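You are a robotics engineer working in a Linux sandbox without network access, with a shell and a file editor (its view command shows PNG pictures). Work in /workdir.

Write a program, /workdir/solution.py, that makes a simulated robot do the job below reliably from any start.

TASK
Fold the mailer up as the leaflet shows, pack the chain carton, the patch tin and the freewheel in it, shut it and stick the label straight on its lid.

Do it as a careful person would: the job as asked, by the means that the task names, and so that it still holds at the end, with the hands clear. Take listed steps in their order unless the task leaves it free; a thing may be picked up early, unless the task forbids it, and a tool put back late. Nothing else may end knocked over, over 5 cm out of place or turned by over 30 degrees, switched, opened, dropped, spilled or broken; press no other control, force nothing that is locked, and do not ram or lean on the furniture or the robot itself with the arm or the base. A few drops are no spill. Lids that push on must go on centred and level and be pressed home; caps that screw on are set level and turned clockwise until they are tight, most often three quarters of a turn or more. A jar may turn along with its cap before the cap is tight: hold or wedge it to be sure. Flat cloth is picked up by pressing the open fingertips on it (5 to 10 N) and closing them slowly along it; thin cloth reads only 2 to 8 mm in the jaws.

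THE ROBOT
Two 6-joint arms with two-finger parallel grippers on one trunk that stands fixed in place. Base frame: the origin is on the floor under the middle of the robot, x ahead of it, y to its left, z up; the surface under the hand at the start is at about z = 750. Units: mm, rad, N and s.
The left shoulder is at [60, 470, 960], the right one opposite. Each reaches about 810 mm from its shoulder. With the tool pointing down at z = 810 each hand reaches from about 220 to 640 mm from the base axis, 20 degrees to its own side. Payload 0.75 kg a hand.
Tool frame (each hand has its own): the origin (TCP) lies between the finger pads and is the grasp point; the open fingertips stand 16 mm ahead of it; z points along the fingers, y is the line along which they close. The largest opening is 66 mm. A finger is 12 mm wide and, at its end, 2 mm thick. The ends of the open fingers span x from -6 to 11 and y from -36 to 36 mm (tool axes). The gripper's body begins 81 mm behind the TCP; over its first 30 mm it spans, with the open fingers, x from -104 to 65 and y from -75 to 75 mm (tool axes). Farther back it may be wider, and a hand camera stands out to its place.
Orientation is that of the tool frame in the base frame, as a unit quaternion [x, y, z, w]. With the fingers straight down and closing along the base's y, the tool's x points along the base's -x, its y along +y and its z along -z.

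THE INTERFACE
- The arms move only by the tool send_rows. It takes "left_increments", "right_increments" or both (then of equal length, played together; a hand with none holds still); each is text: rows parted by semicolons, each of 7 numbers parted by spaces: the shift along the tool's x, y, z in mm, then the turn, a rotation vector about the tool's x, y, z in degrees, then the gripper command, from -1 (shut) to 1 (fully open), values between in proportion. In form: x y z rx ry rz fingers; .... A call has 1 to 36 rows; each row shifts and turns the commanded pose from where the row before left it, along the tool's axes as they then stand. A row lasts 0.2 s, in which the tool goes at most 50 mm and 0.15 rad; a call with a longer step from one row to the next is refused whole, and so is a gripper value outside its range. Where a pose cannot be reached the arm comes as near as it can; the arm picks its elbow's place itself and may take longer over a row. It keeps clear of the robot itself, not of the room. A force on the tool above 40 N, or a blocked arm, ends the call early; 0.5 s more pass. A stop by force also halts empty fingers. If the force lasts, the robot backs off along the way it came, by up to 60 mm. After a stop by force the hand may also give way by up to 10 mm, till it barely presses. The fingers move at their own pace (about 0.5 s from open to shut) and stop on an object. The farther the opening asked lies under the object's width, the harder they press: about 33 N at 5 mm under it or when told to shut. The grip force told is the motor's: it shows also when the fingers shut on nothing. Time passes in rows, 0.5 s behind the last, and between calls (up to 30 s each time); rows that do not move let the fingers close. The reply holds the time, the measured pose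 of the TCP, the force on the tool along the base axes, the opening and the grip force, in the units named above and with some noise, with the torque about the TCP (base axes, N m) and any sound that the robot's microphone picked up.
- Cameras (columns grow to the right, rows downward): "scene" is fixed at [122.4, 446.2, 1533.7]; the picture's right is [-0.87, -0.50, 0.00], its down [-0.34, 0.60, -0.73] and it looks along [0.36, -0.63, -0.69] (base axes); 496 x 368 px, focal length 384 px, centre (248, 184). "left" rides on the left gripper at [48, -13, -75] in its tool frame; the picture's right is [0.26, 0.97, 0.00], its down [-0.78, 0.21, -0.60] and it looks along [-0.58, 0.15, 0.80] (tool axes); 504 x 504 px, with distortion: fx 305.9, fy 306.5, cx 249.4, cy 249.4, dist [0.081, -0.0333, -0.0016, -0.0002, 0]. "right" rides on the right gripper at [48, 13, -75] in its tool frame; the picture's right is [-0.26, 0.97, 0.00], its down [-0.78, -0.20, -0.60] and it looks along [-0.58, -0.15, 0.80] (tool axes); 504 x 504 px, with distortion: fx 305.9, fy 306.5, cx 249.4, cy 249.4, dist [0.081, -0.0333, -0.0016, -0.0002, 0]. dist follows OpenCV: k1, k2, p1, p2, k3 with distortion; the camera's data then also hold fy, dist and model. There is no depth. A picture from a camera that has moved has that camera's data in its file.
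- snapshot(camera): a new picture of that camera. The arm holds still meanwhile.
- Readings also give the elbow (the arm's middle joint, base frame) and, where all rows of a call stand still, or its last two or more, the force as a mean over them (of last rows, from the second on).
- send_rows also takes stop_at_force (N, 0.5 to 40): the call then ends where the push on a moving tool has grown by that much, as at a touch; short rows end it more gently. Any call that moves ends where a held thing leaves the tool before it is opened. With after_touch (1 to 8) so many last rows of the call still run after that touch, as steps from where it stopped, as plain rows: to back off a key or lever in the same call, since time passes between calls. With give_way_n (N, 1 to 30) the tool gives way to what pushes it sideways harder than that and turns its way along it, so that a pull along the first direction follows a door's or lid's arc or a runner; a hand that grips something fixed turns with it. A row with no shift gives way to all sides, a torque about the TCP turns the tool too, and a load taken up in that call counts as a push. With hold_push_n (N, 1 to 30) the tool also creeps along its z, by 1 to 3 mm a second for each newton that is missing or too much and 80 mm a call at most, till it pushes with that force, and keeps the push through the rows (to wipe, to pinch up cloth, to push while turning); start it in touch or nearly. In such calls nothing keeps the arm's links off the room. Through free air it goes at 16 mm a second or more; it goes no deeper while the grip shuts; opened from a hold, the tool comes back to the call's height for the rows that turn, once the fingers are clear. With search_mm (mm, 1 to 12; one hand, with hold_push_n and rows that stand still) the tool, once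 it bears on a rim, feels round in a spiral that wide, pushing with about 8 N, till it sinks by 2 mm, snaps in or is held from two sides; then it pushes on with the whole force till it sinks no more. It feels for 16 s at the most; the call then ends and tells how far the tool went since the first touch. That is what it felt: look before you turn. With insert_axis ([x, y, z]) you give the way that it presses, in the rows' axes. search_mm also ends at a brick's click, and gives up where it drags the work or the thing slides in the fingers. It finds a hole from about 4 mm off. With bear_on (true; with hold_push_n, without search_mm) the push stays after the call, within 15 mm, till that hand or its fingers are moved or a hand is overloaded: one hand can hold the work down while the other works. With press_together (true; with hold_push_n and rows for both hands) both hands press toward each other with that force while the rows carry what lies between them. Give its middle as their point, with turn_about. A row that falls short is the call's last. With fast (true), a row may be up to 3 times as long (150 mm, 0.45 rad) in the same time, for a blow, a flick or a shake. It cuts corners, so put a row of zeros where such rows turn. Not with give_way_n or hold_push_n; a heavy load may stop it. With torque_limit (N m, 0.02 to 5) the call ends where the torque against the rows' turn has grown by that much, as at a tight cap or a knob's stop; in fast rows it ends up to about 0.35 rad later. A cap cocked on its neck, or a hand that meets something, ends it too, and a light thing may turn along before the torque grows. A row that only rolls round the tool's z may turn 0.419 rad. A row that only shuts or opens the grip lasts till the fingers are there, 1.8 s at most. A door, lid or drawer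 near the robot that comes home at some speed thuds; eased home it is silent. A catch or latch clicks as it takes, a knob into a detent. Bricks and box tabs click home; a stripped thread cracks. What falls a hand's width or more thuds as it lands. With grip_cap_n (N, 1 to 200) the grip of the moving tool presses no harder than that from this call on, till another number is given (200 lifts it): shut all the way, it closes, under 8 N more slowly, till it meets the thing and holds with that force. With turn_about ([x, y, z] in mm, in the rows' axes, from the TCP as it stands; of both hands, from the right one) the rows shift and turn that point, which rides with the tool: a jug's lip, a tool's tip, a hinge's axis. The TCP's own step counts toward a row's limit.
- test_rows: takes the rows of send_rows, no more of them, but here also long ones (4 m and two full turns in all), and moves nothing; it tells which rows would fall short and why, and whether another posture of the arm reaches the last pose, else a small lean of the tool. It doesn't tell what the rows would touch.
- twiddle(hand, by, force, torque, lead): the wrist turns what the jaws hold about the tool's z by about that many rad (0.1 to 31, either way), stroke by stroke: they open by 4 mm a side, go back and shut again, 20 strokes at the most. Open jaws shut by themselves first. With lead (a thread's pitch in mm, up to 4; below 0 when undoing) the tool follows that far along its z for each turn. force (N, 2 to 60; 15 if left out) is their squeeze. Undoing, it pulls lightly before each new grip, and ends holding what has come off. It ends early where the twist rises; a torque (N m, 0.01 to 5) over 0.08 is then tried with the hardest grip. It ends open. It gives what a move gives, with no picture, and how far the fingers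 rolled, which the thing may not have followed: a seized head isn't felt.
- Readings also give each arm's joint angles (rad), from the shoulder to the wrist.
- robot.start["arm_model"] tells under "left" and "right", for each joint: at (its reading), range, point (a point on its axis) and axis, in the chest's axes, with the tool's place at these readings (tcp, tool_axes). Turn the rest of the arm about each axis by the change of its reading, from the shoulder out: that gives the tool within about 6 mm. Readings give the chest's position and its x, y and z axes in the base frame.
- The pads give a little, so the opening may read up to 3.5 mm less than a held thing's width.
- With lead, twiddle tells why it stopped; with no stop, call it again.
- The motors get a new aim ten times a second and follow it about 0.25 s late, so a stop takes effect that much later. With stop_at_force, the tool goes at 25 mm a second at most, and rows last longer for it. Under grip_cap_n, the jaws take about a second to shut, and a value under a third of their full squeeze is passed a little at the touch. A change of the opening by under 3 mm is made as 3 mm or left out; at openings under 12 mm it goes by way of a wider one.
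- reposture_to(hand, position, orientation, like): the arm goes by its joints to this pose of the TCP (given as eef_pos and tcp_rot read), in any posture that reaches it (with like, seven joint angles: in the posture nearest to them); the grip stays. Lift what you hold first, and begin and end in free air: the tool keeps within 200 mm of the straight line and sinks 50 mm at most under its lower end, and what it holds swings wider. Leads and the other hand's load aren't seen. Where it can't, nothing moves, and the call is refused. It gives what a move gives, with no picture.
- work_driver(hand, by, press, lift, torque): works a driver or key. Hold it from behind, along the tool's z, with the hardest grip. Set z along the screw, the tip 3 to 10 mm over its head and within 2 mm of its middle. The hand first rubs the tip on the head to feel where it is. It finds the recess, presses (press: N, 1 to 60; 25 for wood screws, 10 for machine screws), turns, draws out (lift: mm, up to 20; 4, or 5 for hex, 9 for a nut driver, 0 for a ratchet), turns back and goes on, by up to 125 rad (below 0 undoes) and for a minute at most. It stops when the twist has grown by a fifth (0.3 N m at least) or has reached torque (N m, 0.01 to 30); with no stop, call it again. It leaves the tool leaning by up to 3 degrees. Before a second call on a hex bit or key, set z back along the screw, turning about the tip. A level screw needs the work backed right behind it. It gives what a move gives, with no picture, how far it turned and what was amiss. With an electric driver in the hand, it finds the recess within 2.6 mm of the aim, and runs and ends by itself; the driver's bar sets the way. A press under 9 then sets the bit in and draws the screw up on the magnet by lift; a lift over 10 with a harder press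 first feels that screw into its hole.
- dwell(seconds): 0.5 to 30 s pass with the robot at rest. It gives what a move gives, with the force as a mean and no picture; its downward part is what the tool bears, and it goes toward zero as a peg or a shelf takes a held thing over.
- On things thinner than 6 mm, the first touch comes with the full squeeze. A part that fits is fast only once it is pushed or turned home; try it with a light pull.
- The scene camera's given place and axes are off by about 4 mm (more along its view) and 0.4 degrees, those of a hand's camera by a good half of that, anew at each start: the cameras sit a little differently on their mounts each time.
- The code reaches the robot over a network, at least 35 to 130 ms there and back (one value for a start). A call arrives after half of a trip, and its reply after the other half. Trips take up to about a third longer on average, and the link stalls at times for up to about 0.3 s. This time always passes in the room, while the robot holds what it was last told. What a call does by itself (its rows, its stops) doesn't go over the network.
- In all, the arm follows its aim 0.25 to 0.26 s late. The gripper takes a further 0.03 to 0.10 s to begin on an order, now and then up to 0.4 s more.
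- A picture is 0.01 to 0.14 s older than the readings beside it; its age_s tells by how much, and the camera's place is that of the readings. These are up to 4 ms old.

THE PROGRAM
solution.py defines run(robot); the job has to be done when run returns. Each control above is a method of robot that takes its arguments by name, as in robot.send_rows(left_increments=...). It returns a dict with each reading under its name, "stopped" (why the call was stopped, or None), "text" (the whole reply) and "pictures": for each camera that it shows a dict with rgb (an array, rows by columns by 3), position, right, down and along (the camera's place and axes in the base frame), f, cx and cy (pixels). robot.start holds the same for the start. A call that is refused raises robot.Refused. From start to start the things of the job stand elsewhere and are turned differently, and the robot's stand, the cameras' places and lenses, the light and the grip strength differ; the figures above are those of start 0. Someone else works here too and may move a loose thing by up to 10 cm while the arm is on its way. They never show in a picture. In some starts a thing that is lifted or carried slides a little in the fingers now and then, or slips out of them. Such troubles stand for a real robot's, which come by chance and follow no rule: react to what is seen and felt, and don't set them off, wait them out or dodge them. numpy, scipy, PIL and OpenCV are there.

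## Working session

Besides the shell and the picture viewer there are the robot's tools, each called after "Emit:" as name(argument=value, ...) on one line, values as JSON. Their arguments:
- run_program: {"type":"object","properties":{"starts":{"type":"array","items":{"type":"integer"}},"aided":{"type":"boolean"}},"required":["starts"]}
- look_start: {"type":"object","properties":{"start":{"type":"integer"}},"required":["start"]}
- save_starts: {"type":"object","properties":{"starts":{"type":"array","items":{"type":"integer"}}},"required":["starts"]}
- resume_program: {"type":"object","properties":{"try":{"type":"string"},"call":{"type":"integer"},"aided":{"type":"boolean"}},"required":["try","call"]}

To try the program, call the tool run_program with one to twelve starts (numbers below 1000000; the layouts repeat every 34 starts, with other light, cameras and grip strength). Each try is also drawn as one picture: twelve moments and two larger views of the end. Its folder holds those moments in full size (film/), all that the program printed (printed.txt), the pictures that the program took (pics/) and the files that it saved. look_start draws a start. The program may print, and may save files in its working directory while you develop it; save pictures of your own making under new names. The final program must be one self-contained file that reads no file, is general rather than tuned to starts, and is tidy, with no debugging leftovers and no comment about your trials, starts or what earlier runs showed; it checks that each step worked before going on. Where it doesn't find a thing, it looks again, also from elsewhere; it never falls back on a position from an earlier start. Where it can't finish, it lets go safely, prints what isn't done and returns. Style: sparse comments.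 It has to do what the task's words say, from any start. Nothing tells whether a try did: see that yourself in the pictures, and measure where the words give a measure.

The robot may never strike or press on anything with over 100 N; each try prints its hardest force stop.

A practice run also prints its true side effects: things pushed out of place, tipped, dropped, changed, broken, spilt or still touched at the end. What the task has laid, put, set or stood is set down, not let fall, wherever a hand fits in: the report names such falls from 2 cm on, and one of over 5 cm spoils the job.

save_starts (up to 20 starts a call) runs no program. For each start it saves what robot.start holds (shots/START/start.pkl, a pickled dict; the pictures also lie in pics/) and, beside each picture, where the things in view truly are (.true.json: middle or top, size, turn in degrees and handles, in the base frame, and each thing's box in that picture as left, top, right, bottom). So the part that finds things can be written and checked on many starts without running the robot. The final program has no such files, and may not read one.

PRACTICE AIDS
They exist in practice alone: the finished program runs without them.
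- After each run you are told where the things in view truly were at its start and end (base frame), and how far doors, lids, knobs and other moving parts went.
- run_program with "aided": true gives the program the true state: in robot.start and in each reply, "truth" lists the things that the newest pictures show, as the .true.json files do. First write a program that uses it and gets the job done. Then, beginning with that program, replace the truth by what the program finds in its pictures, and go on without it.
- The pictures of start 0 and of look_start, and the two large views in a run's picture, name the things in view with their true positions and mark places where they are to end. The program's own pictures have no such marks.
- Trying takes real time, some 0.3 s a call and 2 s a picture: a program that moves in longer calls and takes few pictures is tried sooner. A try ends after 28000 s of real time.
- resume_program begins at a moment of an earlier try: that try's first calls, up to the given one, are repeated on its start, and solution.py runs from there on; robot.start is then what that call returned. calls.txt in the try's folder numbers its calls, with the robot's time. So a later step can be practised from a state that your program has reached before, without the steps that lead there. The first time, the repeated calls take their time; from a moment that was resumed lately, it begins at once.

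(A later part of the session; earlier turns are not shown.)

Emit:
run_program(starts=[254,256,257,258,259,260,261,262,263,264,265,266], aided=true)

```text
start 254: the program ran to its end; ended at 1280 s after 492 calls; force stops 0; side effects: none; picture: runs/123_start254/film.png
truly, at the start (base frame, mm): mailer middle [342.0, -100.0, 751.0], turned -97.0 degrees; chain carton middle [569.0, 207.0, 759.0], turned 75.0 degrees; mailer inside top [345.0, -101.0, 753.0], turned -97.0 degrees; patch tin middle [524.0, 92.0, 758.0], turned -10.0 degrees; freewheel middle [446.0, 192.0, 758.0], turned -119.0 degrees; label middle [512.0, -478.0, 825.0], turned -55.0 degrees; mailer left inner wall middle [366.0, 92.0, 751.0], turned to 0.0 degrees (shut 90.0, open 0.0); mailer left wall top middle [362.0, 58.0, 751.0], turned to 0.0 degrees (shut 90.0, open 0.0); mailer left outer wall middle [358.0, 24.0, 751.0], turned to -0.0 degrees (shut 90.0, open 0.0); mailer right outer wall middle [326.0, -224.0, 751.0], turned to -0.0 degrees (shut 90.0, open 0.0); mailer front wall middle [255.0, -89.0, 751.0], turned to -0.0 degrees (shut 90.0, open 0.0); mailer left front ear middle [270.0, 25.0, 751.0], turned to -0.0 degrees (shut 90.0, open 0.0); mailer right front ear middle [241.0, -203.0, 751.0], turned to -0.0 degrees (shut 90.0, open 0.0); mailer back wall middle [429.0, -112.0, 751.0], turned to -0.0 degrees (shut 90.0, open 0.0); mailer right wall top middle [321.0, -259.0, 751.0], turned to 0.0 degrees (shut 90.0, open 0.0); mailer right back ear middle [413.0, -226.0, 751.0], turned to 0.0 degrees (shut 90.0, open 0.0)
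truly, at the end (base frame, mm): label middle [384.0, -45.0, 814.0], turned -87.0 degrees; mailer right wall top middle [383.0, -118.0, 815.0], turned to 88.4 degrees (shut 90.0, open 0.0); mailer right outer wall middle [383.0, -121.0, 783.0], turned to 89.6 degrees (shut 90.0, open 0.0); mailer right lid wing middle [384.0, -110.0, 789.0], turned to 89.0 degrees (shut 90.0, open 0.0); mailer right inner wall middle [383.0, -114.0, 784.0], turned to 90.9 degrees (shut 90.0, open 0.0); mailer left wall top middle [380.0, 62.0, 814.0], turned to 93.4 degrees (shut 90.0, open 0.0); mailer left outer wall middle [380.0, 66.0, 783.0], turned to 89.6 degrees (shut 90.0, open 0.0); mailer left inner wall middle [380.0, 59.0, 783.0], turned to 86.0 degrees (shut 90.0, open 0.0); mailer left lid wing middle [381.0, 51.0, 789.0], turned to 98.7 degrees (shut 90.0, open 0.0); mailer lid middle [382.0, -28.0, 812.0], turned to 91.5 degrees (shut 90.0, open 0.0); mailer front wall middle [324.0, -29.0, 783.0], turned to 89.4 degrees (shut 90.0, open 0.0); mailer tuck flap middle [328.0, -29.0, 782.0], turned to 88.1 degrees (shut 90.0, open 0.0); mailer back wall middle [437.0, -27.0, 783.0], turned to 90.9 degrees (shut 90.0, open 0.0); label feeder middle [545.0, -455.0, 787.0], turned -55.0 degrees
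truly, parts that move: mailer left inner wall turns from 90 (shut) to 0 (open) degrees: 0 at the start, 0 to 110.9 on the way, 86 at the end; mailer left wall top turns from 90 (shut) to 0 (open) degrees: 0 at the start, -0.1 to 93.8 on the way, 93.4 at the end; mailer left outer wall turns from 90 (shut) to 0 (open) degrees: -0 at the start, -0 to 90.5 on the way, 89.6 at the end; mailer right outer wall turns from 90 (shut) to 0 (open) degrees: -0 at the start, -0.1 to 91 on the way, 89.6 at the end; mailer front wall turns from 90 (shut) to 0 (open) degrees: -0 at the start, -0 to 156.3 on the way, 89.4 at the end; mailer left front ear turns from 90 (shut) to 0 (open) degrees: -0 at the start, -64 to 151 on the way, 89.5 at the end; mailer right front ear turns from 90 (shut) to 0 (open) degrees: -0 at the start, -63.2 to 152.2 on the way, 89.5 at the end; mailer back wall turns from 90 (shut) to 0 (open) degrees: -0 at the start, -0.1 to 92.4 on the way, 90.9 at the end
END 492 1280.2 [365 -40 751 y-90 t0] BW91 FW89 LIW86 LLW99 LOW90 LWT93 L92 RIW91 RLW89 ROW90 RWT88 TF88

start 256: the program ran to its end; ended at 1377 s after 522 calls; force stops 0; side effects: none; picture: runs/123_start256/film.png
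truly, at the start (base frame, mm): mailer middle [361.0, -159.0, 751.0], turned -96.0 degrees; chain carton middle [495.0, 85.0, 759.0], turned -65.0 degrees; mailer inside top [365.0, -160.0, 753.0], turned -96.0 degrees; patch tin middle [388.0, 229.0, 758.0], turned 87.0 degrees; freewheel middle [301.0, 275.0, 758.0], turned 52.0 degrees; label middle [474.0, -525.0, 825.0], turned -80.0 degrees; mailer back wall middle [449.0, -169.0, 751.0], turned to -0.0 degrees (shut 90.0, open 0.0); mailer right outer wall middle [347.0, -284.0, 751.0], turned to -0.0 degrees (shut 90.0, open 0.0); mailer left inner wall middle [382.0, 34.0, 751.0], turned to 0.0 degrees (shut 90.0, open 0.0); mailer right back ear middle [434.0, -283.0, 751.0], turned to 0.0 degrees (shut 90.0, open 0.0); mailer front wall middle [274.0, -150.0, 751.0], turned to 0.0 degrees (shut 90.0, open 0.0); mailer left wall top middle [378.0, 0.0, 751.0], turned to 0.0 degrees (shut 90.0, open 0.0); mailer right wall top middle [343.0, -318.0, 751.0], turned to 0.0 degrees (shut 90.0, open 0.0); mailer left outer wall middle [375.0, -35.0, 751.0], turned to -0.0 degrees (shut 90.0, open 0.0); mailer left front ear middle [287.0, -35.0, 751.0], turned to -0.0 degrees (shut 90.0, open 0.0); mailer right inner wall middle [340.0, -352.0, 751.0], turned to 0.0 degrees (shut 90.0, open 0.0)
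truly, at the end (base frame, mm): label middle [393.0, -51.0, 814.0], turned -85.0 degrees; mailer right wall top middle [395.0, -123.0, 815.0], turned to 89.5 degrees (shut 90.0, open 0.0); mailer right outer wall middle [396.0, -126.0, 783.0], turned to 89.6 degrees (shut 90.0, open 0.0); mailer right lid wing middle [396.0, -115.0, 789.0], turned to 89.0 degrees (shut 90.0, open 0.0); mailer right inner wall middle [395.0, -119.0, 784.0], turned to 89.8 degrees (shut 90.0, open 0.0); mailer left wall top middle [379.0, 57.0, 815.0], turned to 83.0 degrees (shut 90.0, open 0.0); mailer left outer wall middle [378.0, 60.0, 783.0], turned to 89.6 degrees (shut 90.0, open 0.0); mailer left inner wall middle [379.0, 53.0, 784.0], turned to 96.3 degrees (shut 90.0, open 0.0); mailer lid middle [388.0, -33.0, 812.0], turned to 91.5 degrees (shut 90.0, open 0.0); mailer front wall middle [330.0, -38.0, 783.0], turned to 89.4 degrees (shut 90.0, open 0.0); mailer tuck flap middle [334.0, -38.0, 782.0], turned to 88.1 degrees (shut 90.0, open 0.0); mailer back wall middle [443.0, -28.0, 783.0], turned to 90.9 degrees (shut 90.0, open 0.0); label feeder middle [515.0, -518.0, 787.0], turned -80.0 degrees; mailer leaflet middle [751.0, -228.0, 883.0], turned -92.0 degrees
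truly, parts that move: mailer back wall turns from 90 (shut) to 0 (open) degrees: -0 at the start, -0.1 to 91.2 on the way, 90.9 at the end; mailer right outer wall turns from 90 (shut) to 0 (open) degrees: -0 at the start, -0 to 91 on the way, 89.6 at the end; mailer left inner wall turns from 90 (shut) to 0 (open) degrees: 0 at the start, 0 to 105.4 on the way, 96.3 at the end; mailer right back ear turns from 90 (shut) to 0 (open) degrees: 0 at the start, -0.1 to 172 on the way, 89.5 at the end; mailer front wall turns from 90 (shut) to 0 (open) degrees: 0 at the start, 0 to 155.3 on the way, 89.4 at the end; mailer left wall top turns from 90 (shut) to 0 (open) degrees: 0 at the start, -0.1 to 98.3 on the way, 83 at the end; mailer right wall top turns from 90 (shut) to 0 (open) degrees: 0 at the start, -48.9 to 99.1 on the way, 89.5 at the end; mailer left outer wall turns from 90 (shut) to 0 (open) degrees: -0 at the start, -0.3 to 90.4 on the way, 89.6 at the end
END 522 1376.8 [368 -39 751 y-92 t0] BW91 FW89 LIW96 LOW90 LWT83 L92 RIW90 RLW89 ROW90 RWT90 TF88

start 257: the program ran to its end; ended at 1377 s after 530 calls; force stops 0; side effects: none; picture: runs/123_start257/film.png
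truly, at the start (base frame, mm): mailer middle [372.0, -137.0, 751.0], turned -95.0 degrees; chain carton middle [560.0, 206.0, 759.0], turned 68.0 degrees; mailer inside top [376.0, -137.0, 753.0], turned -95.0 degrees; patch tin middle [429.0, 210.0, 758.0], turned 79.0 degrees; freewheel middle [348.0, 291.0, 758.0], turned 173.0 degrees; label middle [484.0, -493.0, 825.0], turned -111.0 degrees; mailer right outer wall middle [360.0, -261.0, 751.0], turned to -0.0 degrees (shut 90.0, open 0.0); mailer right wall top middle [357.0, -296.0, 751.0], turned to 0.0 degrees (shut 90.0, open 0.0); mailer right front ear middle [275.0, -243.0, 751.0], turned to -0.0 degrees (shut 90.0, open 0.0); mailer left inner wall middle [390.0, 56.0, 751.0], turned to 0.0 degrees (shut 90.0, open 0.0); mailer right back ear middle [447.0, -260.0, 751.0], turned to 0.0 degrees (shut 90.0, open 0.0); mailer right inner wall middle [354.0, -330.0, 751.0], turned to 0.0 degrees (shut 90.0, open 0.0); mailer front wall middle [284.0, -129.0, 751.0], turned to 0.0 degrees (shut 90.0, open 0.0); mailer left wall top middle [387.0, 22.0, 751.0], turned to 0.0 degrees (shut 90.0, open 0.0); mailer back wall middle [460.0, -145.0, 751.0], turned to -0.0 degrees (shut 90.0, open 0.0); mailer left front ear middle [296.0, -14.0, 751.0], turned to -0.0 degrees (shut 90.0, open 0.0)
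truly, at the end (base frame, mm): label middle [484.0, -493.0, 825.0], turned -111.0 degrees; label feeder middle [522.0, -508.0, 787.0], turned -111.0 degrees; mailer left wall top middle [377.0, 62.0, 815.0], turned to 87.4 degrees (shut 90.0, open 0.0); mailer left outer wall middle [377.0, 65.0, 783.0], turned to 89.6 degrees (shut 90.0, open 0.0); mailer left lid wing middle [379.0, 50.0, 789.0], turned to 99.5 degrees (shut 90.0, open 0.0); mailer lid middle [378.0, -28.0, 812.0], turned to 91.5 degrees (shut 90.0, open 0.0); mailer front wall middle [321.0, -29.0, 783.0], turned to 89.3 degrees (shut 90.0, open 0.0); mailer tuck flap middle [324.0, -29.0, 782.0], turned to 88.1 degrees (shut 90.0, open 0.0); mailer back wall middle [434.0, -28.0, 783.0], turned to 90.9 degrees (shut 90.0, open 0.0); mailer right wall top middle [378.0, -119.0, 815.0], turned to 84.5 degrees (shut 90.0, open 0.0); mailer right outer wall middle [378.0, -122.0, 783.0], turned to 89.6 degrees (shut 90.0, open 0.0); mailer right inner wall middle [378.0, -115.0, 784.0], turned to 94.9 degrees (shut 90.0, open 0.0)
truly, parts that move: mailer right outer wall turns from 90 (shut) to 0 (open) degrees: -0 at the start, -0.1 to 91 on the way, 89.6 at the end; mailer right wall top turns from 90 (shut) to 0 (open) degrees: 0 at the start, 0 to 98.1 on the way, 84.5 at the end; mailer right front ear turns from 90 (shut) to 0 (open) degrees: -0 at the start, -39.5 to 153.9 on the way, 89.5 at the end; mailer left inner wall turns from 90 (shut) to 0 (open) degrees: 0 at the start, 0 to 110.4 on the way, 91.9 at the end; mailer right back ear turns from 90 (shut) to 0 (open) degrees: 0 at the start, -0.1 to 172 on the way, 89.5 at the end; mailer right inner wall turns from 90 (shut) to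 0 (open) degrees: 0 at the start, 0 to 106.6 on the way, 94.9 at the end; mailer front wall turns from 90 (shut) to 0 (open) degrees: 0 at the start, -0.1 to 149.7 on the way, 89.3 at the end; mailer left wall top turns from 90 (shut) to 0 (open) degrees: 0 at the start, -0.1 to 99.5 on the way, 87.4 at the end
!! 479 stick_label (): the label is no longer where it was
!! 496 stick_label (): the label is no longer where it was
!! 513 stick_label (): the label is no longer where it was
!! 530 stick_label (): the label is no longer where it was
FAILED 530 the label is no longer where it was ['label', 'work', 'stick_label']
END 530 1377.3 [378 -28 751 y-90 t0] BW91 FW89 LLW100 LOW90 LWT87 L92 RIW95 ROW90 RWT84 TF88

start 258: the program ran to its end; ended at 1380 s after 537 calls; force stops 0; side effects: none; picture: runs/123_start258/film.png
truly, at the start (base frame, mm): mailer middle [296.0, -173.0, 751.0], turned -96.0 degrees; chain carton middle [317.0, 125.0, 759.0], turned 59.0 degrees; mailer inside top [300.0, -174.0, 753.0], turned -96.0 degrees; patch tin middle [429.0, 145.0, 758.0], turned 95.0 degrees; freewheel middle [351.0, 249.0, 758.0], turned -139.0 degrees; label middle [453.0, -518.0, 825.0], turned -126.0 degrees; mailer right back ear middle [370.0, -297.0, 751.0], turned to 0.0 degrees (shut 90.0, open 0.0); mailer right outer wall middle [283.0, -298.0, 751.0], turned to -0.0 degrees (shut 90.0, open 0.0); mailer right wall top middle [279.0, -332.0, 751.0], turned to 0.0 degrees (shut 90.0, open 0.0); mailer right lid wing middle [458.0, -298.0, 751.0], turned to 0.0 degrees (shut 90.0, open 0.0); mailer right inner wall middle [275.0, -366.0, 751.0], turned to 0.0 degrees (shut 90.0, open 0.0); mailer back wall middle [384.0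, -183.0, 751.0], turned to -0.0 degrees (shut 90.0, open 0.0); mailer lid middle [470.0, -193.0, 751.0], turned to -0.0 degrees (shut 90.0, open 0.0); mailer right front ear middle [198.0, -278.0, 751.0], turned to -0.0 degrees (shut 90.0, open 0.0); mailer front wall middle [209.0, -164.0, 751.0], turned to 0.0 degrees (shut 90.0, open 0.0); mailer tuck flap middle [552.0, -202.0, 751.0], turned to -0.0 degrees (shut 90.0, open 0.0)
truly, at the end (base frame, mm): label middle [386.0, -54.0, 814.0], turned -90.0 degrees; mailer right wall top middle [381.0, -123.0, 815.0], turned to 86.5 degrees (shut 90.0, open 0.0); mailer right outer wall middle [381.0, -127.0, 783.0], turned to 89.6 degrees (shut 90.0, open 0.0); mailer right lid wing middle [382.0, -116.0, 789.0], turned to 89.0 degrees (shut 90.0, open 0.0); mailer right inner wall middle [381.0, -120.0, 784.0], turned to 92.9 degrees (shut 90.0, open 0.0); mailer left wall top middle [382.0, 57.0, 814.0], turned to 91.7 degrees (shut 90.0, open 0.0); mailer left outer wall middle [382.0, 60.0, 783.0], turned to 89.6 degrees (shut 90.0, open 0.0); mailer left inner wall middle [382.0, 53.0, 783.0], turned to 87.7 degrees (shut 90.0, open 0.0); mailer left lid wing middle [383.0, 47.0, 789.0], turned to 93.5 degrees (shut 90.0, open 0.0); mailer lid middle [382.0, -33.0, 812.0], turned to 91.5 degrees (shut 90.0, open 0.0); mailer front wall middle [324.0, -33.0, 783.0], turned to 89.4 degrees (shut 90.0, open 0.0); mailer tuck flap middle [328.0, -33.0, 782.0], turned to 88.1 degrees (shut 90.0, open 0.0); mailer back wall middle [437.0, -34.0, 783.0], turned to 90.9 degrees (shut 90.0, open 0.0); label feeder middle [486.0, -541.0, 787.0], turned -126.0 degrees; mailer leaflet middle [743.0, -129.0, 883.0],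 turned -91.0 degrees
truly, parts that move: mailer right back ear turns from 90 (shut) to 0 (open) degrees: 0 at the start, -0.1 to 172 on the way, 89.6 at the end; mailer right outer wall turns from 90 (shut) to 0 (open) degrees: -0 at the start, -0 to 91 on the way, 89.6 at the end; mailer right wall top turns from 90 (shut) to 0 (open) degrees: 0 at the start, -49.2 to 99.2 on the way, 86.5 at the end; mailer right lid wing turns from 90 (shut) to 0 (open) degrees: 0 at the start, -4.9 to 106 on the way, 89 at the end; mailer right inner wall turns from 90 (shut) to 0 (open) degrees: 0 at the start, -11.4 to 110.1 on the way, 92.9 at the end; mailer back wall turns from 90 (shut) to 0 (open) degrees: -0 at the start, -0 to 91.2 on the way, 90.9 at the end; mailer lid turns from 90 (shut) to 0 (open) degrees: -0 at the start, -32.3 to 91.5 on the way, 91.5 at the end; mailer right front ear turns from 90 (shut) to 0 (open) degrees: -0 at the start, -47.9 to 151.5 on the way, 89.5 at the end
!! 59 lay_out (): the patch tin is no longer where it was
END 537 1380.1 [381 -31 751 y-90 t0] BW91 FW89 LIW88 LLW94 LOW90 LWT92 L92 RIW93 RLW89 ROW90 RWT86 TF88

start 259: the program ran to its end; ended at 1491 s after 566 calls; force stops 0; side effects: none; picture: runs/123_start259/film.png
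truly, at the start (base frame, mm): mailer middle [295.0, -206.0, 751.0], turned -83.0 degrees; chain carton middle [517.0, 212.0, 759.0], turned 82.0 degrees; mailer inside top [299.0, -206.0, 753.0], turned -83.0 degrees; patch tin middle [420.0, 121.0, 758.0], turned 140.0 degrees; freewheel middle [347.0, 224.0, 758.0], turned -48.0 degrees; label middle [374.0, -526.0, 825.0], turned -119.0 degrees; mailer left inner wall middle [272.0, -14.0, 751.0], turned to 0.0 degrees (shut 90.0, open 0.0); mailer left wall top middle [276.0, -48.0, 751.0], turned to 0.0 degrees (shut 90.0, open 0.0); mailer left back ear middle [367.0, -82.0, 751.0], turned to 0.0 degrees (shut 90.0, open 0.0); mailer left outer wall middle [280.0, -82.0, 751.0], turned to -0.0 degrees (shut 90.0, open 0.0); mailer left lid wing middle [456.0, -81.0, 751.0], turned to 0.0 degrees (shut 90.0, open 0.0); mailer left front ear middle [195.0, -102.0, 751.0], turned to -0.0 degrees (shut 90.0, open 0.0); mailer back wall middle [382.0, -196.0, 751.0], turned to -0.0 degrees (shut 90.0, open 0.0); mailer right back ear middle [395.0, -310.0, 751.0], turned to 0.0 degrees (shut 90.0, open 0.0); mailer right outer wall middle [310.0, -330.0, 751.0], turned to -0.0 degrees (shut 90.0, open 0.0); mailer right wall top middle [314.0, -365.0, 751.0], turned to 0.0 degrees (shut 90.0, open 0.0)
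truly, at the end (base frame, mm): label middle [379.0, -41.0, 814.0], turned -89.0 degrees; mailer right wall top middle [378.0, -114.0, 815.0], turned to 86.9 degrees (shut 90.0, open 0.0); mailer right outer wall middle [378.0, -117.0, 783.0], turned to 89.6 degrees (shut 90.0, open 0.0); mailer right lid wing middle [379.0, -106.0, 789.0], turned to 89.0 degrees (shut 90.0, open 0.0); mailer right inner wall middle [378.0, -110.0, 784.0], turned to 92.5 degrees (shut 90.0, open 0.0); mailer left wall top middle [379.0, 66.0, 815.0], turned to 80.9 degrees (shut 90.0, open 0.0); mailer left outer wall middle [379.0, 70.0, 783.0], turned to 89.6 degrees (shut 90.0, open 0.0); mailer left inner wall middle [379.0, 62.0, 785.0], turned to 98.4 degrees (shut 90.0, open 0.0); mailer lid middle [379.0, -24.0, 812.0], turned to 91.5 degrees (shut 90.0, open 0.0); mailer front wall middle [322.0, -24.0, 783.0], turned to 89.4 degrees (shut 90.0, open 0.0); mailer tuck flap middle [325.0, -24.0, 782.0], turned to 88.1 degrees (shut 90.0, open 0.0); mailer back wall middle [434.0, -24.0, 783.0], turned to 90.9 degrees (shut 90.0, open 0.0); label feeder middle [409.0, -546.0, 787.0], turned -119.0 degrees; mailer leaflet middle [776.0, -233.0, 883.0], turned -87.0 degrees
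truly, parts that move: mailer left inner wall turns from 90 (shut) to 0 (open) degrees: 0 at the start, -0.1 to 110.6 on the way, 98.4 at the end; mailer left wall top turns from 90 (shut) to 0 (open) degrees: 0 at the start, -0.1 to 98.7 on the way, 80.9 at the end; mailer left back ear turns from 90 (shut) to 0 (open) degrees: 0 at the start, 0 to 172 on the way, 89.5 at the end; mailer left outer wall turns from 90 (shut) to 0 (open) degrees: -0 at the start, -0.1 to 90.5 on the way, 89.6 at the end; mailer left lid wing turns from 90 (shut) to 0 (open) degrees: 0 at the start, -0.1 to 163.2 on the way, 97.5 at the end; mailer left front ear turns from 90 (shut) to 0 (open) degrees: -0 at the start, -44.9 to 153 on the way, 89.5 at the end; mailer back wall turns from 90 (shut) to 0 (open) degrees: -0 at the start, -0.1 to 91.2 on the way, 90.9 at the end; mailer right back ear turns from 90 (shut) to 0 (open) degrees: 0 at the start, -0.1 to 172 on the way, 89.5 at the end
!! 46 lay_out (): the patch tin is no longer where it was
END 566 1490.7 [378 -22 751 y-90 t0] BW91 FW89 LIW98 LOW90 LWT81 L92 RIW92 RLW89 ROW90 RWT87 TF88

start 260: the program ran to its end; ended at 1346 s after 519 calls; force stops 0; side effects: none; picture: runs/123_start260/film.png
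truly, at the start (base frame, mm): mailer middle [318.0, -109.0, 751.0], turned -92.0 degrees; chain carton middle [571.0, 212.0, 759.0], turned -81.0 degrees; mailer inside top [322.0, -109.0, 753.0], turned -92.0 degrees; patch tin middle [469.0, 78.0, 758.0], turned 85.0 degrees; freewheel middle [420.0, 176.0, 758.0], turned 64.0 degrees; label middle [428.0, -481.0, 825.0], turned -72.0 degrees; mailer right back ear middle [401.0, -227.0, 751.0], turned to 0.0 degrees (shut 90.0, open 0.0); mailer back wall middle [406.0, -112.0, 751.0], turned to -0.0 degrees (shut 90.0, open 0.0); mailer right outer wall middle [314.0, -234.0, 751.0], turned to -0.0 degrees (shut 90.0, open 0.0); mailer right wall top middle [313.0, -269.0, 751.0], turned to 0.0 degrees (shut 90.0, open 0.0); mailer right lid wing middle [489.0, -220.0, 751.0], turned to 0.0 degrees (shut 90.0, open 0.0); mailer right inner wall middle [312.0, -303.0, 751.0], turned to 0.0 degrees (shut 90.0, open 0.0); mailer lid middle [492.0, -115.0, 751.0], turned to -0.0 degrees (shut 90.0, open 0.0); mailer right front ear middle [227.0, -221.0, 751.0], turned to -0.0 degrees (shut 90.0, open 0.0); mailer front wall middle [230.0, -106.0, 751.0], turned to 0.0 degrees (shut 90.0, open 0.0); mailer left inner wall middle [324.0, 85.0, 751.0], turned to 0.0 degrees (shut 90.0, open 0.0)
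truly, at the end (base frame, mm): mailer middle [380.0, -25.0, 751.0], turned -77.0 degrees; label middle [390.0, -45.0, 814.0], turned -77.0 degrees; mailer right wall top middle [400.0, -113.0, 815.0], turned to 87.4 degrees (shut 90.0, open 0.0); mailer right outer wall middle [400.0, -116.0, 783.0], turned to 89.6 degrees (shut 90.0, open 0.0); mailer right lid wing middle [399.0, -105.0, 789.0], turned to 89.0 degrees (shut 90.0, open 0.0); mailer right inner wall middle [399.0, -109.0, 784.0], turned to 91.9 degrees (shut 90.0, open 0.0); mailer left wall top middle [360.0, 63.0, 814.0], turned to 91.7 degrees (shut 90.0, open 0.0); mailer left outer wall middle [359.0, 67.0, 783.0], turned to 89.6 degrees (shut 90.0, open 0.0); mailer left inner wall middle [361.0, 60.0, 783.0], turned to 87.6 degrees (shut 90.0, open 0.0); mailer left lid wing middle [364.0, 53.0, 789.0], turned to 95.5 degrees (shut 90.0, open 0.0); mailer lid middle [380.0, -25.0, 812.0], turned to 91.5 degrees (shut 90.0, open 0.0); mailer front wall middle [324.0, -37.0, 783.0], turned to 89.4 degrees (shut 90.0, open 0.0); mailer tuck flap middle [327.0, -37.0, 782.0], turned to 88.1 degrees (shut 90.0, open 0.0); label feeder middle [467.0, -468.0, 787.0], turned -72.0 degrees; mailer back wall middle [434.0, -12.0, 783.0], turned to 90.9 degrees (shut 90.0, open 0.0); mailer leaflet middle [762.0, -124.0, 883.0], turned -89.0 degrees
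truly, parts that move: mailer right back ear turns from 90 (shut) to 0 (open) degrees: 0 at the start, -0.1 to 172 on the way, 89.5 at the end; mailer back wall turns from 90 (shut) to 0 (open) degrees: -0 at the start, -0.1 to 91.2 on the way, 90.9 at the end; mailer right outer wall turns from 90 (shut) to 0 (open) degrees: -0 at the start, -0.1 to 91 on the way, 89.6 at the end; mailer right wall top turns from 90 (shut) to 0 (open) degrees: 0 at the start, 0 to 96 on the way, 87.4 at the end; mailer right lid wing turns from 90 (shut) to 0 (open) degrees: 0 at the start, -4.1 to 105.4 on the way, 89 at the end; mailer right inner wall turns from 90 (shut) to 0 (open) degrees: 0 at the start, 0 to 106 on the way, 91.9 at the end; mailer lid turns from 90 (shut) to 0 (open) degrees: -0 at the start, -32.8 to 91.5 on the way, 91.5 at the end; mailer right front ear turns from 90 (shut) to 0 (open) degrees: -0 at the start, -64.2 to 151 on the way, 89.5 at the end
END 519 1345.8 [380 -25 751 y-77 t0] BW91 FW89 LIW88 LLW96 LOW90 LWT92 L92 RIW92 RLW89 ROW90 RWT87 TF88

start 261: the program ran to its end; ended at 1768 s after 585 calls; force stops 0; side effects: none; picture: runs/123_start261/film.png
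truly, at the start (base frame, mm): mailer middle [353.0, -85.0, 751.0], turned -101.0 degrees; chain carton middle [570.0, 89.0, 759.0], turned -40.0 degrees; mailer inside top [357.0, -86.0, 753.0], turned -101.0 degrees; patch tin middle [257.0, 144.0, 758.0], turned -96.0 degrees; freewheel middle [290.0, 233.0, 758.0], turned -175.0 degrees; label middle [588.0, -486.0, 825.0], turned -78.0 degrees; mailer left front ear middle [290.0, 44.0, 751.0], turned to -0.0 degrees (shut 90.0, open 0.0); mailer left outer wall middle [377.0, 37.0, 751.0], turned to -0.0 degrees (shut 90.0, open 0.0); mailer left wall top middle [384.0, 72.0, 751.0], turned to 0.0 degrees (shut 90.0, open 0.0); mailer right outer wall middle [329.0, -208.0, 751.0], turned to -0.0 degrees (shut 90.0, open 0.0); mailer right front ear middle [246.0, -182.0, 751.0], turned to -0.0 degrees (shut 90.0, open 0.0); mailer left inner wall middle [390.0, 105.0, 751.0], turned to 0.0 degrees (shut 90.0, open 0.0); mailer right wall top middle [323.0, -242.0, 751.0], turned to 0.0 degrees (shut 90.0, open 0.0); mailer front wall middle [267.0, -69.0, 751.0], turned to 0.0 degrees (shut 90.0, open 0.0); mailer right inner wall middle [316.0, -276.0, 751.0], turned to 0.0 degrees (shut 90.0, open 0.0); mailer right back ear middle [416.0, -215.0, 751.0], turned to 0.0 degrees (shut 90.0, open 0.0)
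truly, at the end (base frame, mm): mailer middle [308.0, -72.0, 752.0], turned -64.0 degrees; chain carton middle [483.0, 291.0, 759.0], turned -1.0 degrees; mailer inside top [312.0, -70.0, 753.0], turned -64.0 degrees; patch tin middle [297.0, 249.0, 758.0], turned -80.0 degrees; freewheel middle [596.0, 278.0, 758.0], turned 127.0 degrees; label middle [588.0, -486.0, 825.0], turned -78.0 degrees; mailer left outer wall middle [253.0, 40.0, 752.0], turned to -0.0 degrees (shut 90.0, open 0.0); mailer left wall top middle [238.0, 72.0, 752.0], turned to 1.1 degrees (shut 90.0, open 0.0); mailer left front ear middle [235.0, -5.0, 785.0], turned to 83.8 degrees (shut 90.0, open 0.0); mailer left inner wall middle [223.0, 102.0, 753.0], turned to 1.1 degrees (shut 90.0, open 0.0); mailer left back ear middle [323.0, 39.0, 790.0], turned to 83.0 degrees (shut 90.0, open 0.0); mailer front wall middle [254.0, -99.0, 782.0], turned to 82.1 degrees (shut 90.0, open 0.0); mailer right wall top middle [367.0, -191.0, 804.0], turned to 34.2 degrees (shut 90.0, open 0.0); mailer right inner wall middle [354.0, -165.0, 819.0], turned to 73.3 degrees (shut 90.0, open 0.0); mailer back wall middle [380.0, -37.0, 773.0], turned to 42.1 degrees (shut 90.0, open 0.0); mailer left lid wing middle [395.0, 88.0, 826.0], turned to 0.3 degrees (shut 90.0, open 0.0)
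truly, parts that move: mailer left front ear turns from 90 (shut) to 0 (open) degrees: -0 at the start, -59 to 154 on the way, 83.8 at the end; mailer left outer wall turns from 90 (shut) to 0 (open) degrees: -0 at the start, -0.1 to 3.3 on the way, -0 at the end; mailer left wall top turns from 90 (shut) to 0 (open) degrees: 0 at the start, -0.1 to 1.4 on the way, 1.1 at the end; mailer right outer wall turns from 90 (shut) to 0 (open) degrees: -0 at the start, -0.1 to 92.2 on the way, 51.5 at the end; mailer right front ear turns from 90 (shut) to 0 (open) degrees: -0 at the start, -58.1 to 152.1 on the way, 90.6 at the end; mailer left inner wall turns from 90 (shut) to 0 (open) degrees: 0 at the start, -0.1 to 1.3 on the way, 1.1 at the end; mailer right wall top turns from 90 (shut) to 0 (open) degrees: 0 at the start, -0.4 to 78.7 on the way, 34.2 at the end; mailer front wall turns from 90 (shut) to 0 (open) degrees: 0 at the start, 0 to 154.8 on the way, 82.1 at the end
!! 362 roll_right_side (): the tabs do not click
!! 536 roll_right_side (): the tabs do not click
!! 561 roll_right_side (): a hand is stopped short of its aim
!! 585 roll_right_side (): a hand is stopped short of its aim
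FAILED 585 a hand is stopped short of its aim ['fold', 'work', 'centre']
END 585 1767.7 [308 -72 752 y-64 t0] BW42 FW82 LBE83 LFE84 RIW73 RWT34

start 262: the program ran to its end; ended at 1341 s after 514 calls; force stops 0; side effects: none; picture: runs/123_start262/film.png
truly, at the start (base frame, mm): mailer middle [338.0, -70.0, 751.0], turned -101.0 degrees; chain carton middle [484.0, 123.0, 759.0], turned 102.0 degrees; mailer inside top [341.0, -71.0, 753.0], turned -101.0 degrees; patch tin middle [610.0, 98.0, 758.0], turned -39.0 degrees; freewheel middle [274.0, 225.0, 758.0], turned 48.0 degrees; label middle [397.0, -486.0, 825.0], turned -76.0 degrees; mailer left inner wall middle [375.0, 121.0, 751.0], turned to 0.0 degrees (shut 90.0, open 0.0); mailer left wall top middle [369.0, 87.0, 751.0], turned to 0.0 degrees (shut 90.0, open 0.0); mailer left outer wall middle [362.0, 53.0, 751.0], turned to -0.0 degrees (shut 90.0, open 0.0); mailer right back ear middle [400.0, -199.0, 751.0], turned to 0.0 degrees (shut 90.0, open 0.0); mailer right outer wall middle [313.0, -192.0, 751.0], turned to -0.0 degrees (shut 90.0, open 0.0); mailer left back ear middle [445.0, 26.0, 751.0], turned to 0.0 degrees (shut 90.0, open 0.0); mailer left front ear middle [275.0, 60.0, 751.0], turned to -0.0 degrees (shut 90.0, open 0.0); mailer back wall middle [424.0, -87.0, 751.0], turned to -0.0 degrees (shut 90.0, open 0.0); mailer right wall top middle [306.0, -227.0, 751.0], turned to 0.0 degrees (shut 90.0, open 0.0); mailer right lid wing middle [489.0, -207.0, 751.0], turned to 0.0 degrees (shut 90.0, open 0.0)
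truly, at the end (base frame, mm): label middle [391.0, -42.0, 814.0], turned -84.0 degrees; mailer right wall top middle [395.0, -111.0, 815.0], turned to 83.1 degrees (shut 90.0, open 0.0); mailer right outer wall middle [396.0, -115.0, 783.0], turned to 89.6 degrees (shut 90.0, open 0.0); mailer right lid wing middle [395.0, -104.0, 789.0], turned to 89.0 degrees (shut 90.0, open 0.0); mailer right inner wall middle [395.0, -108.0, 784.0], turned to 96.2 degrees (shut 90.0, open 0.0); mailer left wall top middle [373.0, 68.0, 815.0], turned to 85.8 degrees (shut 90.0, open 0.0); mailer left outer wall middle [373.0, 71.0, 783.0], turned to 89.6 degrees (shut 90.0, open 0.0); mailer left inner wall middle [374.0, 64.0, 784.0], turned to 93.5 degrees (shut 90.0, open 0.0); mailer left lid wing middle [376.0, 58.0, 789.0], turned to 94.4 degrees (shut 90.0, open 0.0); mailer lid middle [385.0, -22.0, 812.0], turned to 91.4 degrees (shut 90.0, open 0.0); label feeder middle [438.0, -476.0, 787.0], turned -75.0 degrees; mailer front wall middle [328.0, -29.0, 783.0], turned to 89.4 degrees (shut 90.0, open 0.0); mailer tuck flap middle [331.0, -28.0, 782.0], turned to 88.2 degrees (shut 90.0, open 0.0); mailer back wall middle [440.0, -15.0, 783.0], turned to 91.0 degrees (shut 90.0, open 0.0)
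truly, parts that move: mailer left inner wall turns from 90 (shut) to 0 (open) degrees: 0 at the start, 0 to 111 on the way, 93.5 at the end; mailer left wall top turns from 90 (shut) to 0 (open) degrees: 0 at the start, -0.1 to 98.8 on the way, 85.8 at the end; mailer left outer wall turns from 90 (shut) to 0 (open) degrees: -0 at the start, -0 to 90.4 on the way, 89.6 at the end; mailer right back ear turns from 90 (shut) to 0 (open) degrees: 0 at the start, -0.1 to 172 on the way, 89.5 at the end; mailer right outer wall turns from 90 (shut) to 0 (open) degrees: -0 at the start, -0 to 90.8 on the way, 89.6 at the end; mailer left back ear turns from 90 (shut) to 0 (open) degrees: 0 at the start, 0 to 172 on the way, 89.5 at the end; mailer left front ear turns from 90 (shut) to 0 (open) degrees: -0 at the start, -46 to 152.9 on the way, 89.5 at the end; mailer back wall turns from 90 (shut) to 0 (open) degrees: -0 at the start, -0 to 91.2 on the way, 91 at the end
END 514 1340.6 [384 -20 751 y-83 t0] BW91 FW89 LIW94 LLW94 LOW90 LWT86 L91 RIW96 RLW89 ROW90 RWT83 TF88

start 263: the program ran to its end; ended at 1368 s after 522 calls; force stops 0; side effects: none; picture: runs/123_start263/film.png
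truly, at the start (base frame, mm): mailer middle [354.0, -143.0, 751.0], turned -83.0 degrees; chain carton middle [615.0, 101.0, 759.0], turned -46.0 degrees; mailer inside top [358.0, -143.0, 753.0], turned -83.0 degrees; patch tin middle [384.0, 142.0, 758.0], turned -111.0 degrees; freewheel middle [258.0, 150.0, 758.0], turned -17.0 degrees; label middle [488.0, -413.0, 825.0], turned -84.0 degrees; mailer left inner wall middle [331.0, 50.0, 751.0], turned to 0.0 degrees (shut 90.0, open 0.0); mailer left wall top middle [335.0, 16.0, 751.0], turned to 0.0 degrees (shut 90.0, open 0.0); mailer left outer wall middle [339.0, -19.0, 751.0], turned to -0.0 degrees (shut 90.0, open 0.0); mailer left back ear middle [426.0, -19.0, 751.0], turned to 0.0 degrees (shut 90.0, open 0.0); mailer left front ear middle [254.0, -39.0, 751.0], turned to -0.0 degrees (shut 90.0, open 0.0); mailer right inner wall middle [376.0, -336.0, 751.0], turned to 0.0 degrees (shut 90.0, open 0.0); mailer right wall top middle [372.0, -302.0, 751.0], turned to 0.0 degrees (shut 90.0, open 0.0); label feeder middle [529.0, -409.0, 787.0], turned -84.0 degrees; mailer left lid wing middle [515.0, -18.0, 751.0], turned to 0.0 degrees (shut 90.0, open 0.0); mailer right outer wall middle [368.0, -267.0, 751.0], turned to -0.0 degrees (shut 90.0, open 0.0)
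truly, at the end (base frame, mm): mailer middle [385.0, -23.0, 751.0], turned -90.0 degrees; label middle [387.0, -42.0, 814.0], turned -90.0 degrees; mailer right wall top middle [385.0, -113.0, 815.0], turned to 88.6 degrees (shut 90.0, open 0.0); mailer right outer wall middle [385.0, -116.0, 783.0], turned to 89.6 degrees (shut 90.0, open 0.0); mailer right lid wing middle [386.0, -105.0, 789.0], turned to 89.0 degrees (shut 90.0, open 0.0); mailer right inner wall middle [385.0, -109.0, 784.0], turned to 90.7 degrees (shut 90.0, open 0.0); mailer left wall top middle [386.0, 67.0, 815.0], turned to 84.6 degrees (shut 90.0, open 0.0); mailer left outer wall middle [386.0, 71.0, 783.0], turned to 89.6 degrees (shut 90.0, open 0.0); mailer left inner wall middle [386.0, 63.0, 784.0], turned to 94.7 degrees (shut 90.0, open 0.0); mailer left lid wing middle [387.0, 57.0, 789.0], turned to 95.7 degrees (shut 90.0, open 0.0); mailer lid middle [386.0, -23.0, 812.0], turned to 91.5 degrees (shut 90.0, open 0.0); label feeder middle [529.0, -409.0, 787.0], turned -84.0 degrees; mailer front wall middle [329.0, -23.0, 783.0], turned to 89.4 degrees (shut 90.0, open 0.0); mailer tuck flap middle [332.0, -23.0, 782.0], turned to 88.1 degrees (shut 90.0, open 0.0); mailer back wall middle [441.0, -23.0, 783.0], turned to 90.9 degrees (shut 90.0, open 0.0); mailer leaflet middle [781.0, -186.0, 883.0], turned -88.0 degrees
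truly, parts that move: mailer left inner wall turns from 90 (shut) to 0 (open) degrees: 0 at the start, 0 to 110.7 on the way, 94.7 at the end; mailer left wall top turns from 90 (shut) to 0 (open) degrees: 0 at the start, -0.9 to 98.5 on the way, 84.6 at the end; mailer left outer wall turns from 90 (shut) to 0 (open) degrees: -0 at the start, -0 to 90.4 on the way, 89.6 at the end; mailer left back ear turns from 90 (shut) to 0 (open) degrees: 0 at the start, 0 to 172 on the way, 89.5 at the end; mailer left front ear turns from 90 (shut) to 0 (open) degrees: -0 at the start, -54 to 151.3 on the way, 89.5 at the end; mailer right inner wall turns from 90 (shut) to 0 (open) degrees: 0 at the start, 0 to 110.5 on the way, 90.7 at the end; mailer right wall top turns from 90 (shut) to 0 (open) degrees: 0 at the start, -1.1 to 98.1 on the way, 88.6 at the end; mailer left lid wing turns from 90 (shut) to 0 (open) degrees: 0 at the start, -0.5 to 161.9 on the way, 95.7 at the end
END 522 1367.5 [385 -22 751 y-90 t0] BW91 FW89 LIW95 LLW96 LOW90 LWT85 L92 RIW91 RLW89 ROW90 RWT89 TF88

start 264: the program ran to its end; ended at 1513 s after 534 calls; force stops 3, the hardest at 40 N; side effects: spares box left back ear is still touched; spares box right inner is still touched; picture: runs/123_start264/film.png
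truly, at the start (base frame, mm): mailer middle [243.0, -110.0, 751.0], turned -75.0 degrees; chain carton middle [473.0, 103.0, 759.0], turned -89.0 degrees; mailer inside top [247.0, -109.0, 753.0], turned -75.0 degrees; patch tin middle [556.0, 261.0, 758.0], turned 48.0 degrees; freewheel middle [275.0, 197.0, 758.0], turned -154.0 degrees; label middle [509.0, -356.0, 825.0], turned -112.0 degrees; mailer right back ear middle [356.0, -199.0, 751.0], turned to 0.0 degrees (shut 90.0, open 0.0); mailer right lid wing middle [439.0, -168.0, 751.0], turned to 0.0 degrees (shut 90.0, open 0.0); mailer right outer wall middle [275.0, -231.0, 751.0], turned to -0.0 degrees (shut 90.0, open 0.0); mailer right wall top middle [283.0, -265.0, 751.0], turned to 0.0 degrees (shut 90.0, open 0.0); mailer back wall middle [328.0, -88.0, 751.0], turned to -0.0 degrees (shut 90.0, open 0.0); mailer right inner wall middle [292.0, -298.0, 751.0], turned to 0.0 degrees (shut 90.0, open 0.0); mailer lid middle [412.0, -66.0, 751.0], turned to -0.0 degrees (shut 90.0, open 0.0); mailer left back ear middle [298.0, 23.0, 751.0], turned to 0.0 degrees (shut 90.0, open 0.0); mailer left inner wall middle [194.0, 78.0, 751.0], turned to 0.0 degrees (shut 90.0, open 0.0); mailer left wall top middle [203.0, 45.0, 751.0], turned to 0.0 degrees (shut 90.0, open 0.0)
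truly, at the end (base frame, mm): mailer middle [352.0, -37.0, 751.0], turned -82.0 degrees; chain carton middle [354.0, 290.0, 759.0], turned 180.0 degrees; mailer inside top [356.0, -37.0, 753.0], turned -82.0 degrees; patch tin middle [556.0, 261.0, 758.0], turned 48.0 degrees; freewheel middle [469.0, 279.0, 758.0], turned -124.0 degrees; label middle [509.0, -356.0, 825.0], turned -112.0 degrees; mailer right inner wall middle [363.0, -119.0, 815.0], turned to 11.6 degrees (shut 90.0, open 0.0); mailer left back ear middle [369.0, 57.0, 781.0], turned to 87.5 degrees (shut 90.0, open 0.0); mailer right wall top middle [368.0, -152.0, 810.0], turned to 95.8 degrees (shut 90.0, open 0.0); mailer left front ear middle [304.0, 49.0, 784.0], turned to 85.0 degrees (shut 90.0, open 0.0); mailer left outer wall middle [335.0, 87.0, 752.0], turned to 0.3 degrees (shut 90.0, open 0.0); mailer right front ear middle [327.0, -124.0, 784.0], turned to 107.3 degrees (shut 90.0, open 0.0); mailer right outer wall middle [367.0, -143.0, 780.0], turned to 65.3 degrees (shut 90.0, open 0.0); mailer right back ear middle [394.0, -117.0, 781.0], turned to 100.8 degrees (shut 90.0, open 0.0); mailer right lid wing middle [418.0, -134.0, 870.0], turned to 0.0 degrees (shut 90.0, open 0.0); mailer left wall top middle [330.0, 121.0, 752.0], turned to 0.3 degrees (shut 90.0, open 0.0)
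truly, parts that move: mailer right back ear turns from 90 (shut) to 0 (open) degrees: 0 at the start, -0.1 to 172 on the way, 100.8 at the end; mailer right lid wing turns from 90 (shut) to 0 (open) degrees: 0 at the start, -5.3 to 0.5 on the way, 0 at the end; mailer right outer wall turns from 90 (shut) to 0 (open) degrees: -0 at the start, -0 to 91 on the way, 65.3 at the end; mailer right wall top turns from 90 (shut) to 0 (open) degrees: 0 at the start, -0.9 to 95.8 on the way, 95.8 at the end; mailer back wall turns from 90 (shut) to 0 (open) degrees: -0 at the start, -0.1 to 92.4 on the way, 91.8 at the end; mailer right inner wall turns from 90 (shut) to 0 (open) degrees: 0 at the start, 0 to 138.7 on the way, 11.6 at the end; mailer lid turns from 90 (shut) to 0 (open) degrees: -0 at the start, -0.7 to 0.1 on the way, -0.3 at the end; mailer left back ear turns from 90 (shut) to 0 (open) degrees: 0 at the start, -0.1 to 172 on the way, 87.5 at the end
!! 333 roll_right_side (): the tabs do not click
!! 359 roll_right_side (): stopped in row 4 (right hand): the force on the tool passed its limit at 40 N (the readings are from after the stop); the commanded pose is now the measured one
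!! 439 roll_right_side (): stopped in row 12 (right hand): the force on the tool passed its limit at 40 N (the readings are from after the stop); the commanded pose is now the measured one
!! 534 roll_right_side (): stopped in row 18 (right hand): the force on the tool passed its limit at 40 N (the readings are from after the stop); the commanded pose is now the measured one
FAILED 534 stopped in row 18 (right hand): the force on the tool passed its limit at 40 N (the readings are from after the stop); the commanded pose is now the measured one ['fold', 'work', 'roll_right_side']
END 534 1513.3 [352 -37 751 y-82 t0] LBE88 LFE85 RBE101 RFE107 RIW12 ROW65 RWT96

start 265: the program ran to its end; ended at 2167 s after 711 calls; force stops 0; side effects: spares box left back ear is still touched; picture: runs/123_start265/film.png
truly, at the start (base frame, mm): mailer middle [277.0, -207.0, 751.0], turned -64.0 degrees; chain carton middle [364.0, 179.0, 759.0], turned -116.0 degrees; mailer inside top [280.0, -206.0, 753.0], turned -64.0 degrees; patch tin middle [609.0, 38.0, 758.0], turned -112.0 degrees; freewheel middle [225.0, 251.0, 758.0], turned -160.0 degrees; label middle [454.0, -467.0, 825.0], turned -64.0 degrees; mailer left lid wing middle [386.0, -35.0, 751.0], turned to 0.0 degrees (shut 90.0, open 0.0); mailer left back ear middle [303.0, -66.0, 751.0], turned to 0.0 degrees (shut 90.0, open 0.0); mailer left inner wall middle [190.0, -34.0, 751.0], turned to 0.0 degrees (shut 90.0, open 0.0); mailer left outer wall middle [221.0, -96.0, 751.0], turned to -0.0 degrees (shut 90.0, open 0.0); mailer lid middle [433.0, -130.0, 751.0], turned to -0.0 degrees (shut 90.0, open 0.0); mailer right outer wall middle [332.0, -319.0, 751.0], turned to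 -0.0 degrees (shut 90.0, open 0.0); mailer right wall top middle [348.0, -351.0, 751.0], turned to 0.0 degrees (shut 90.0, open 0.0); mailer right back ear middle [405.0, -272.0, 751.0], turned to 0.0 degrees (shut 90.0, open 0.0); mailer right inner wall middle [363.0, -381.0, 751.0], turned to 0.0 degrees (shut 90.0, open 0.0); mailer tuck flap middle [507.0, -93.0, 751.0], turned to -0.0 degrees (shut 90.0, open 0.0)
truly, at the end (base frame, mm): mailer middle [344.0, -23.0, 751.0], turned -88.0 degrees; chain carton middle [605.0, 292.0, 759.0], turned 179.0 degrees; mailer inside top [348.0, -23.0, 753.0], turned -88.0 degrees; patch tin middle [534.0, 203.0, 758.0], turned -103.0 degrees; freewheel middle [225.0, 251.0, 758.0], turned -160.0 degrees; label middle [454.0, -467.0, 825.0], turned -64.0 degrees; mailer left back ear middle [372.0, 69.0, 781.0], turned to 87.0 degrees (shut 90.0, open 0.0); mailer left front ear middle [312.0, 68.0, 781.0], turned to 85.4 degrees (shut 90.0, open 0.0); mailer left outer wall middle [341.0, 102.0, 752.0], turned to 0.1 degrees (shut 90.0, open 0.0); mailer right lid wing middle [399.0, -127.0, 870.0], turned to 0.1 degrees (shut 90.0, open 0.0); mailer right front ear middle [317.0, -114.0, 781.0], turned to 89.5 degrees (shut 90.0, open 0.0); mailer left wall top middle [340.0, 136.0, 752.0], turned to 0.2 degrees (shut 90.0, open 0.0); mailer right back ear middle [377.0, -107.0, 781.0], turned to 101.5 degrees (shut 90.0, open 0.0); mailer left lid wing middle [393.0, 83.0, 870.0], turned to 0.1 degrees (shut 90.0, open 0.0); mailer right outer wall middle [348.0, -148.0, 752.0], turned to 0.4 degrees (shut 90.0, open 0.0); mailer back wall middle [400.0, -22.0, 783.0], turned to 92.4 degrees (shut 90.0, open 0.0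)
truly, parts that move: mailer left lid wing turns from 90 (shut) to 0 (open) degrees: 0 at the start, 0 to 0.2 on the way, 0.1 at the end; mailer left back ear turns from 90 (shut) to 0 (open) degrees: 0 at the start, -0.1 to 172 on the way, 87 at the end; mailer left inner wall turns from 90 (shut) to 0 (open) degrees: 0 at the start, -0.1 to 0.1 on the way, -0.1 at the end; mailer left outer wall turns from 90 (shut) to 0 (open) degrees: -0 at the start, -0.1 to 0.7 on the way, 0.1 at the end; mailer lid turns from 90 (shut) to 0 (open) degrees: -0 at the start, -0.2 to 0.2 on the way, 0.1 at the end; mailer right outer wall turns from 90 (shut) to 0 (open) degrees: -0 at the start, -0 to 2.3 on the way, 0.4 at the end; mailer right wall top turns from 90 (shut) to 0 (open) degrees: 0 at the start, -0.2 to 0.1 on the way, 0 at the end; mailer right back ear turns from 90 (shut) to 0 (open) degrees: 0 at the start, -0.1 to 172 on the way, 101.5 at the end
!! 330 roll_right_side (): the tabs do not click
!! 455 roll_right_side (): the tabs do not click
!! 575 roll_right_side (): the tabs do not click
!! 711 roll_right_side (): the tabs do not click
FAILED 711 the tabs do not click ['fold', 'work', 'roll_right_side']
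END 711 2166.6 [344 -23 751 y-88 t0] BW92 LBE87 LFE85 RBE102 RFE90

start 266: the program ran to its end; ended at 1313 s after 445 calls; force stops 0; side effects: spares box left side is still touched; spares box left inner is still touched; picture: runs/123_start266/film.png
truly, at the start (base frame, mm): mailer middle [322.0, -151.0, 751.0], turned -88.0 degrees; chain carton middle [511.0, 102.0, 759.0], turned -170.0 degrees; mailer inside top [326.0, -151.0, 753.0], turned -88.0 degrees; patch tin middle [308.0, 213.0, 758.0], turned 15.0 degrees; freewheel middle [404.0, 311.0, 758.0], turned -5.0 degrees; label middle [433.0, -515.0, 825.0], turned -71.0 degrees; mailer left inner wall middle [316.0, 43.0, 751.0], turned to 0.0 degrees (shut 90.0, open 0.0); mailer left wall top middle [317.0, 9.0, 751.0], turned to 0.0 degrees (shut 90.0, open 0.0); mailer left outer wall middle [318.0, -26.0, 751.0], turned to -0.0 degrees (shut 90.0, open 0.0); mailer left back ear middle [405.0, -33.0, 751.0], turned to 0.0 degrees (shut 90.0, open 0.0); mailer front wall middle [234.0, -153.0, 751.0], turned to 0.0 degrees (shut 90.0, open 0.0); mailer left front ear middle [232.0, -39.0, 751.0], turned to -0.0 degrees (shut 90.0, open 0.0); mailer back wall middle [410.0, -148.0, 751.0], turned to -0.0 degrees (shut 90.0, open 0.0); mailer right outer wall middle [326.0, -276.0, 751.0], turned to -0.0 degrees (shut 90.0, open 0.0); mailer left lid wing middle [493.0, -40.0, 751.0], turned to 0.0 degrees (shut 90.0, open 0.0); mailer right front ear middle [239.0, -268.0, 751.0], turned to -0.0 degrees (shut 90.0, open 0.0)
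truly, at the end (base frame, mm): mailer middle [287.0, -55.0, 765.0], turned -72.0 degrees; chain carton middle [509.0, 267.0, 759.0], turned -89.0 degrees; mailer inside top [291.0, -54.0, 765.0], turned -72.0 degrees; patch tin middle [597.0, 301.0, 758.0], turned 1.0 degrees; freewheel middle [404.0, 311.0, 758.0], turned -5.0 degrees; label middle [433.0, -515.0, 825.0], turned -71.0 degrees; mailer left wall top middle [239.0, 97.0, 767.0], turned to 3.3 degrees (shut 90.0, open 0.0); mailer left outer wall middle [249.0, 64.0, 766.0], turned to 1.7 degrees (shut 90.0, open 0.0); mailer left inner wall middle [229.0, 130.0, 771.0], turned to 2.8 degrees (shut 90.0, open 0.0); mailer left front ear middle [235.0, 25.0, 804.0], turned to 85.1 degrees (shut 90.0, open 0.0); mailer left back ear middle [325.0, 53.0, 788.0], turned to 87.7 degrees (shut 90.0, open 0.0); mailer right inner wall middle [343.0, -188.0, 813.0], turned to 38.2 degrees (shut 90.0, open 0.0); mailer right wall top middle [339.0, -202.0, 782.0], turned to 62.4 degrees (shut 90.0, open 0.0); mailer front wall middle [240.0, -71.0, 809.0], turned to 85.0 degrees (shut 90.0, open 0.0); mailer left lid wing middle [405.0, 94.0, 810.0], turned to 0.3 degrees (shut 90.0, open 0.0); mailer back wall middle [366.0, -30.0, 767.0], turned to 43.0 degrees (shut 90.0, open 0.0)
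truly, parts that move: mailer left inner wall turns from 90 (shut) to 0 (open) degrees: 0 at the start, 0 to 2.8 on the way, 2.8 at the end; mailer left wall top turns from 90 (shut) to 0 (open) degrees: 0 at the start, -0.2 to 3.3 on the way, 3.3 at the end; mailer left outer wall turns from 90 (shut) to 0 (open) degrees: -0 at the start, -0.1 to 1.7 on the way, 1.7 at the end; mailer left back ear turns from 90 (shut) to 0 (open) degrees: 0 at the start, 0 to 172 on the way, 87.7 at the end; mailer front wall turns from 90 (shut) to 0 (open) degrees: 0 at the start, 0 to 153.2 on the way, 85 at the end; mailer left front ear turns from 90 (shut) to 0 (open) degrees: -0 at the start, -53.8 to 151.1 on the way, 85.1 at the end; mailer back wall turns from 90 (shut) to 0 (open) degrees: -0 at the start, -0 to 92.5 on the way, 43 at the end; mailer right outer wall turns from 90 (shut) to 0 (open) degrees: -0 at the start, -0 to 90.9 on the way, 12.9 at the end
!! 253 roll_right_side (): the top of the side does not bend
!! 304 roll_right_side (): the top of the side does not bend
!! 431 roll_right_side (): the tabs do not click
!! 445 roll_right_side (): a hand is stopped short of its aim
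FAILED 445 a hand is stopped short of its aim ['fold', 'work', 'look_again']
END 445 1313.3 [287 -55 765 y-72 t14] BW43 FW85 LBE88 LFE85 LIW3 LOW2 LWT3 RIW38 RWT62
```

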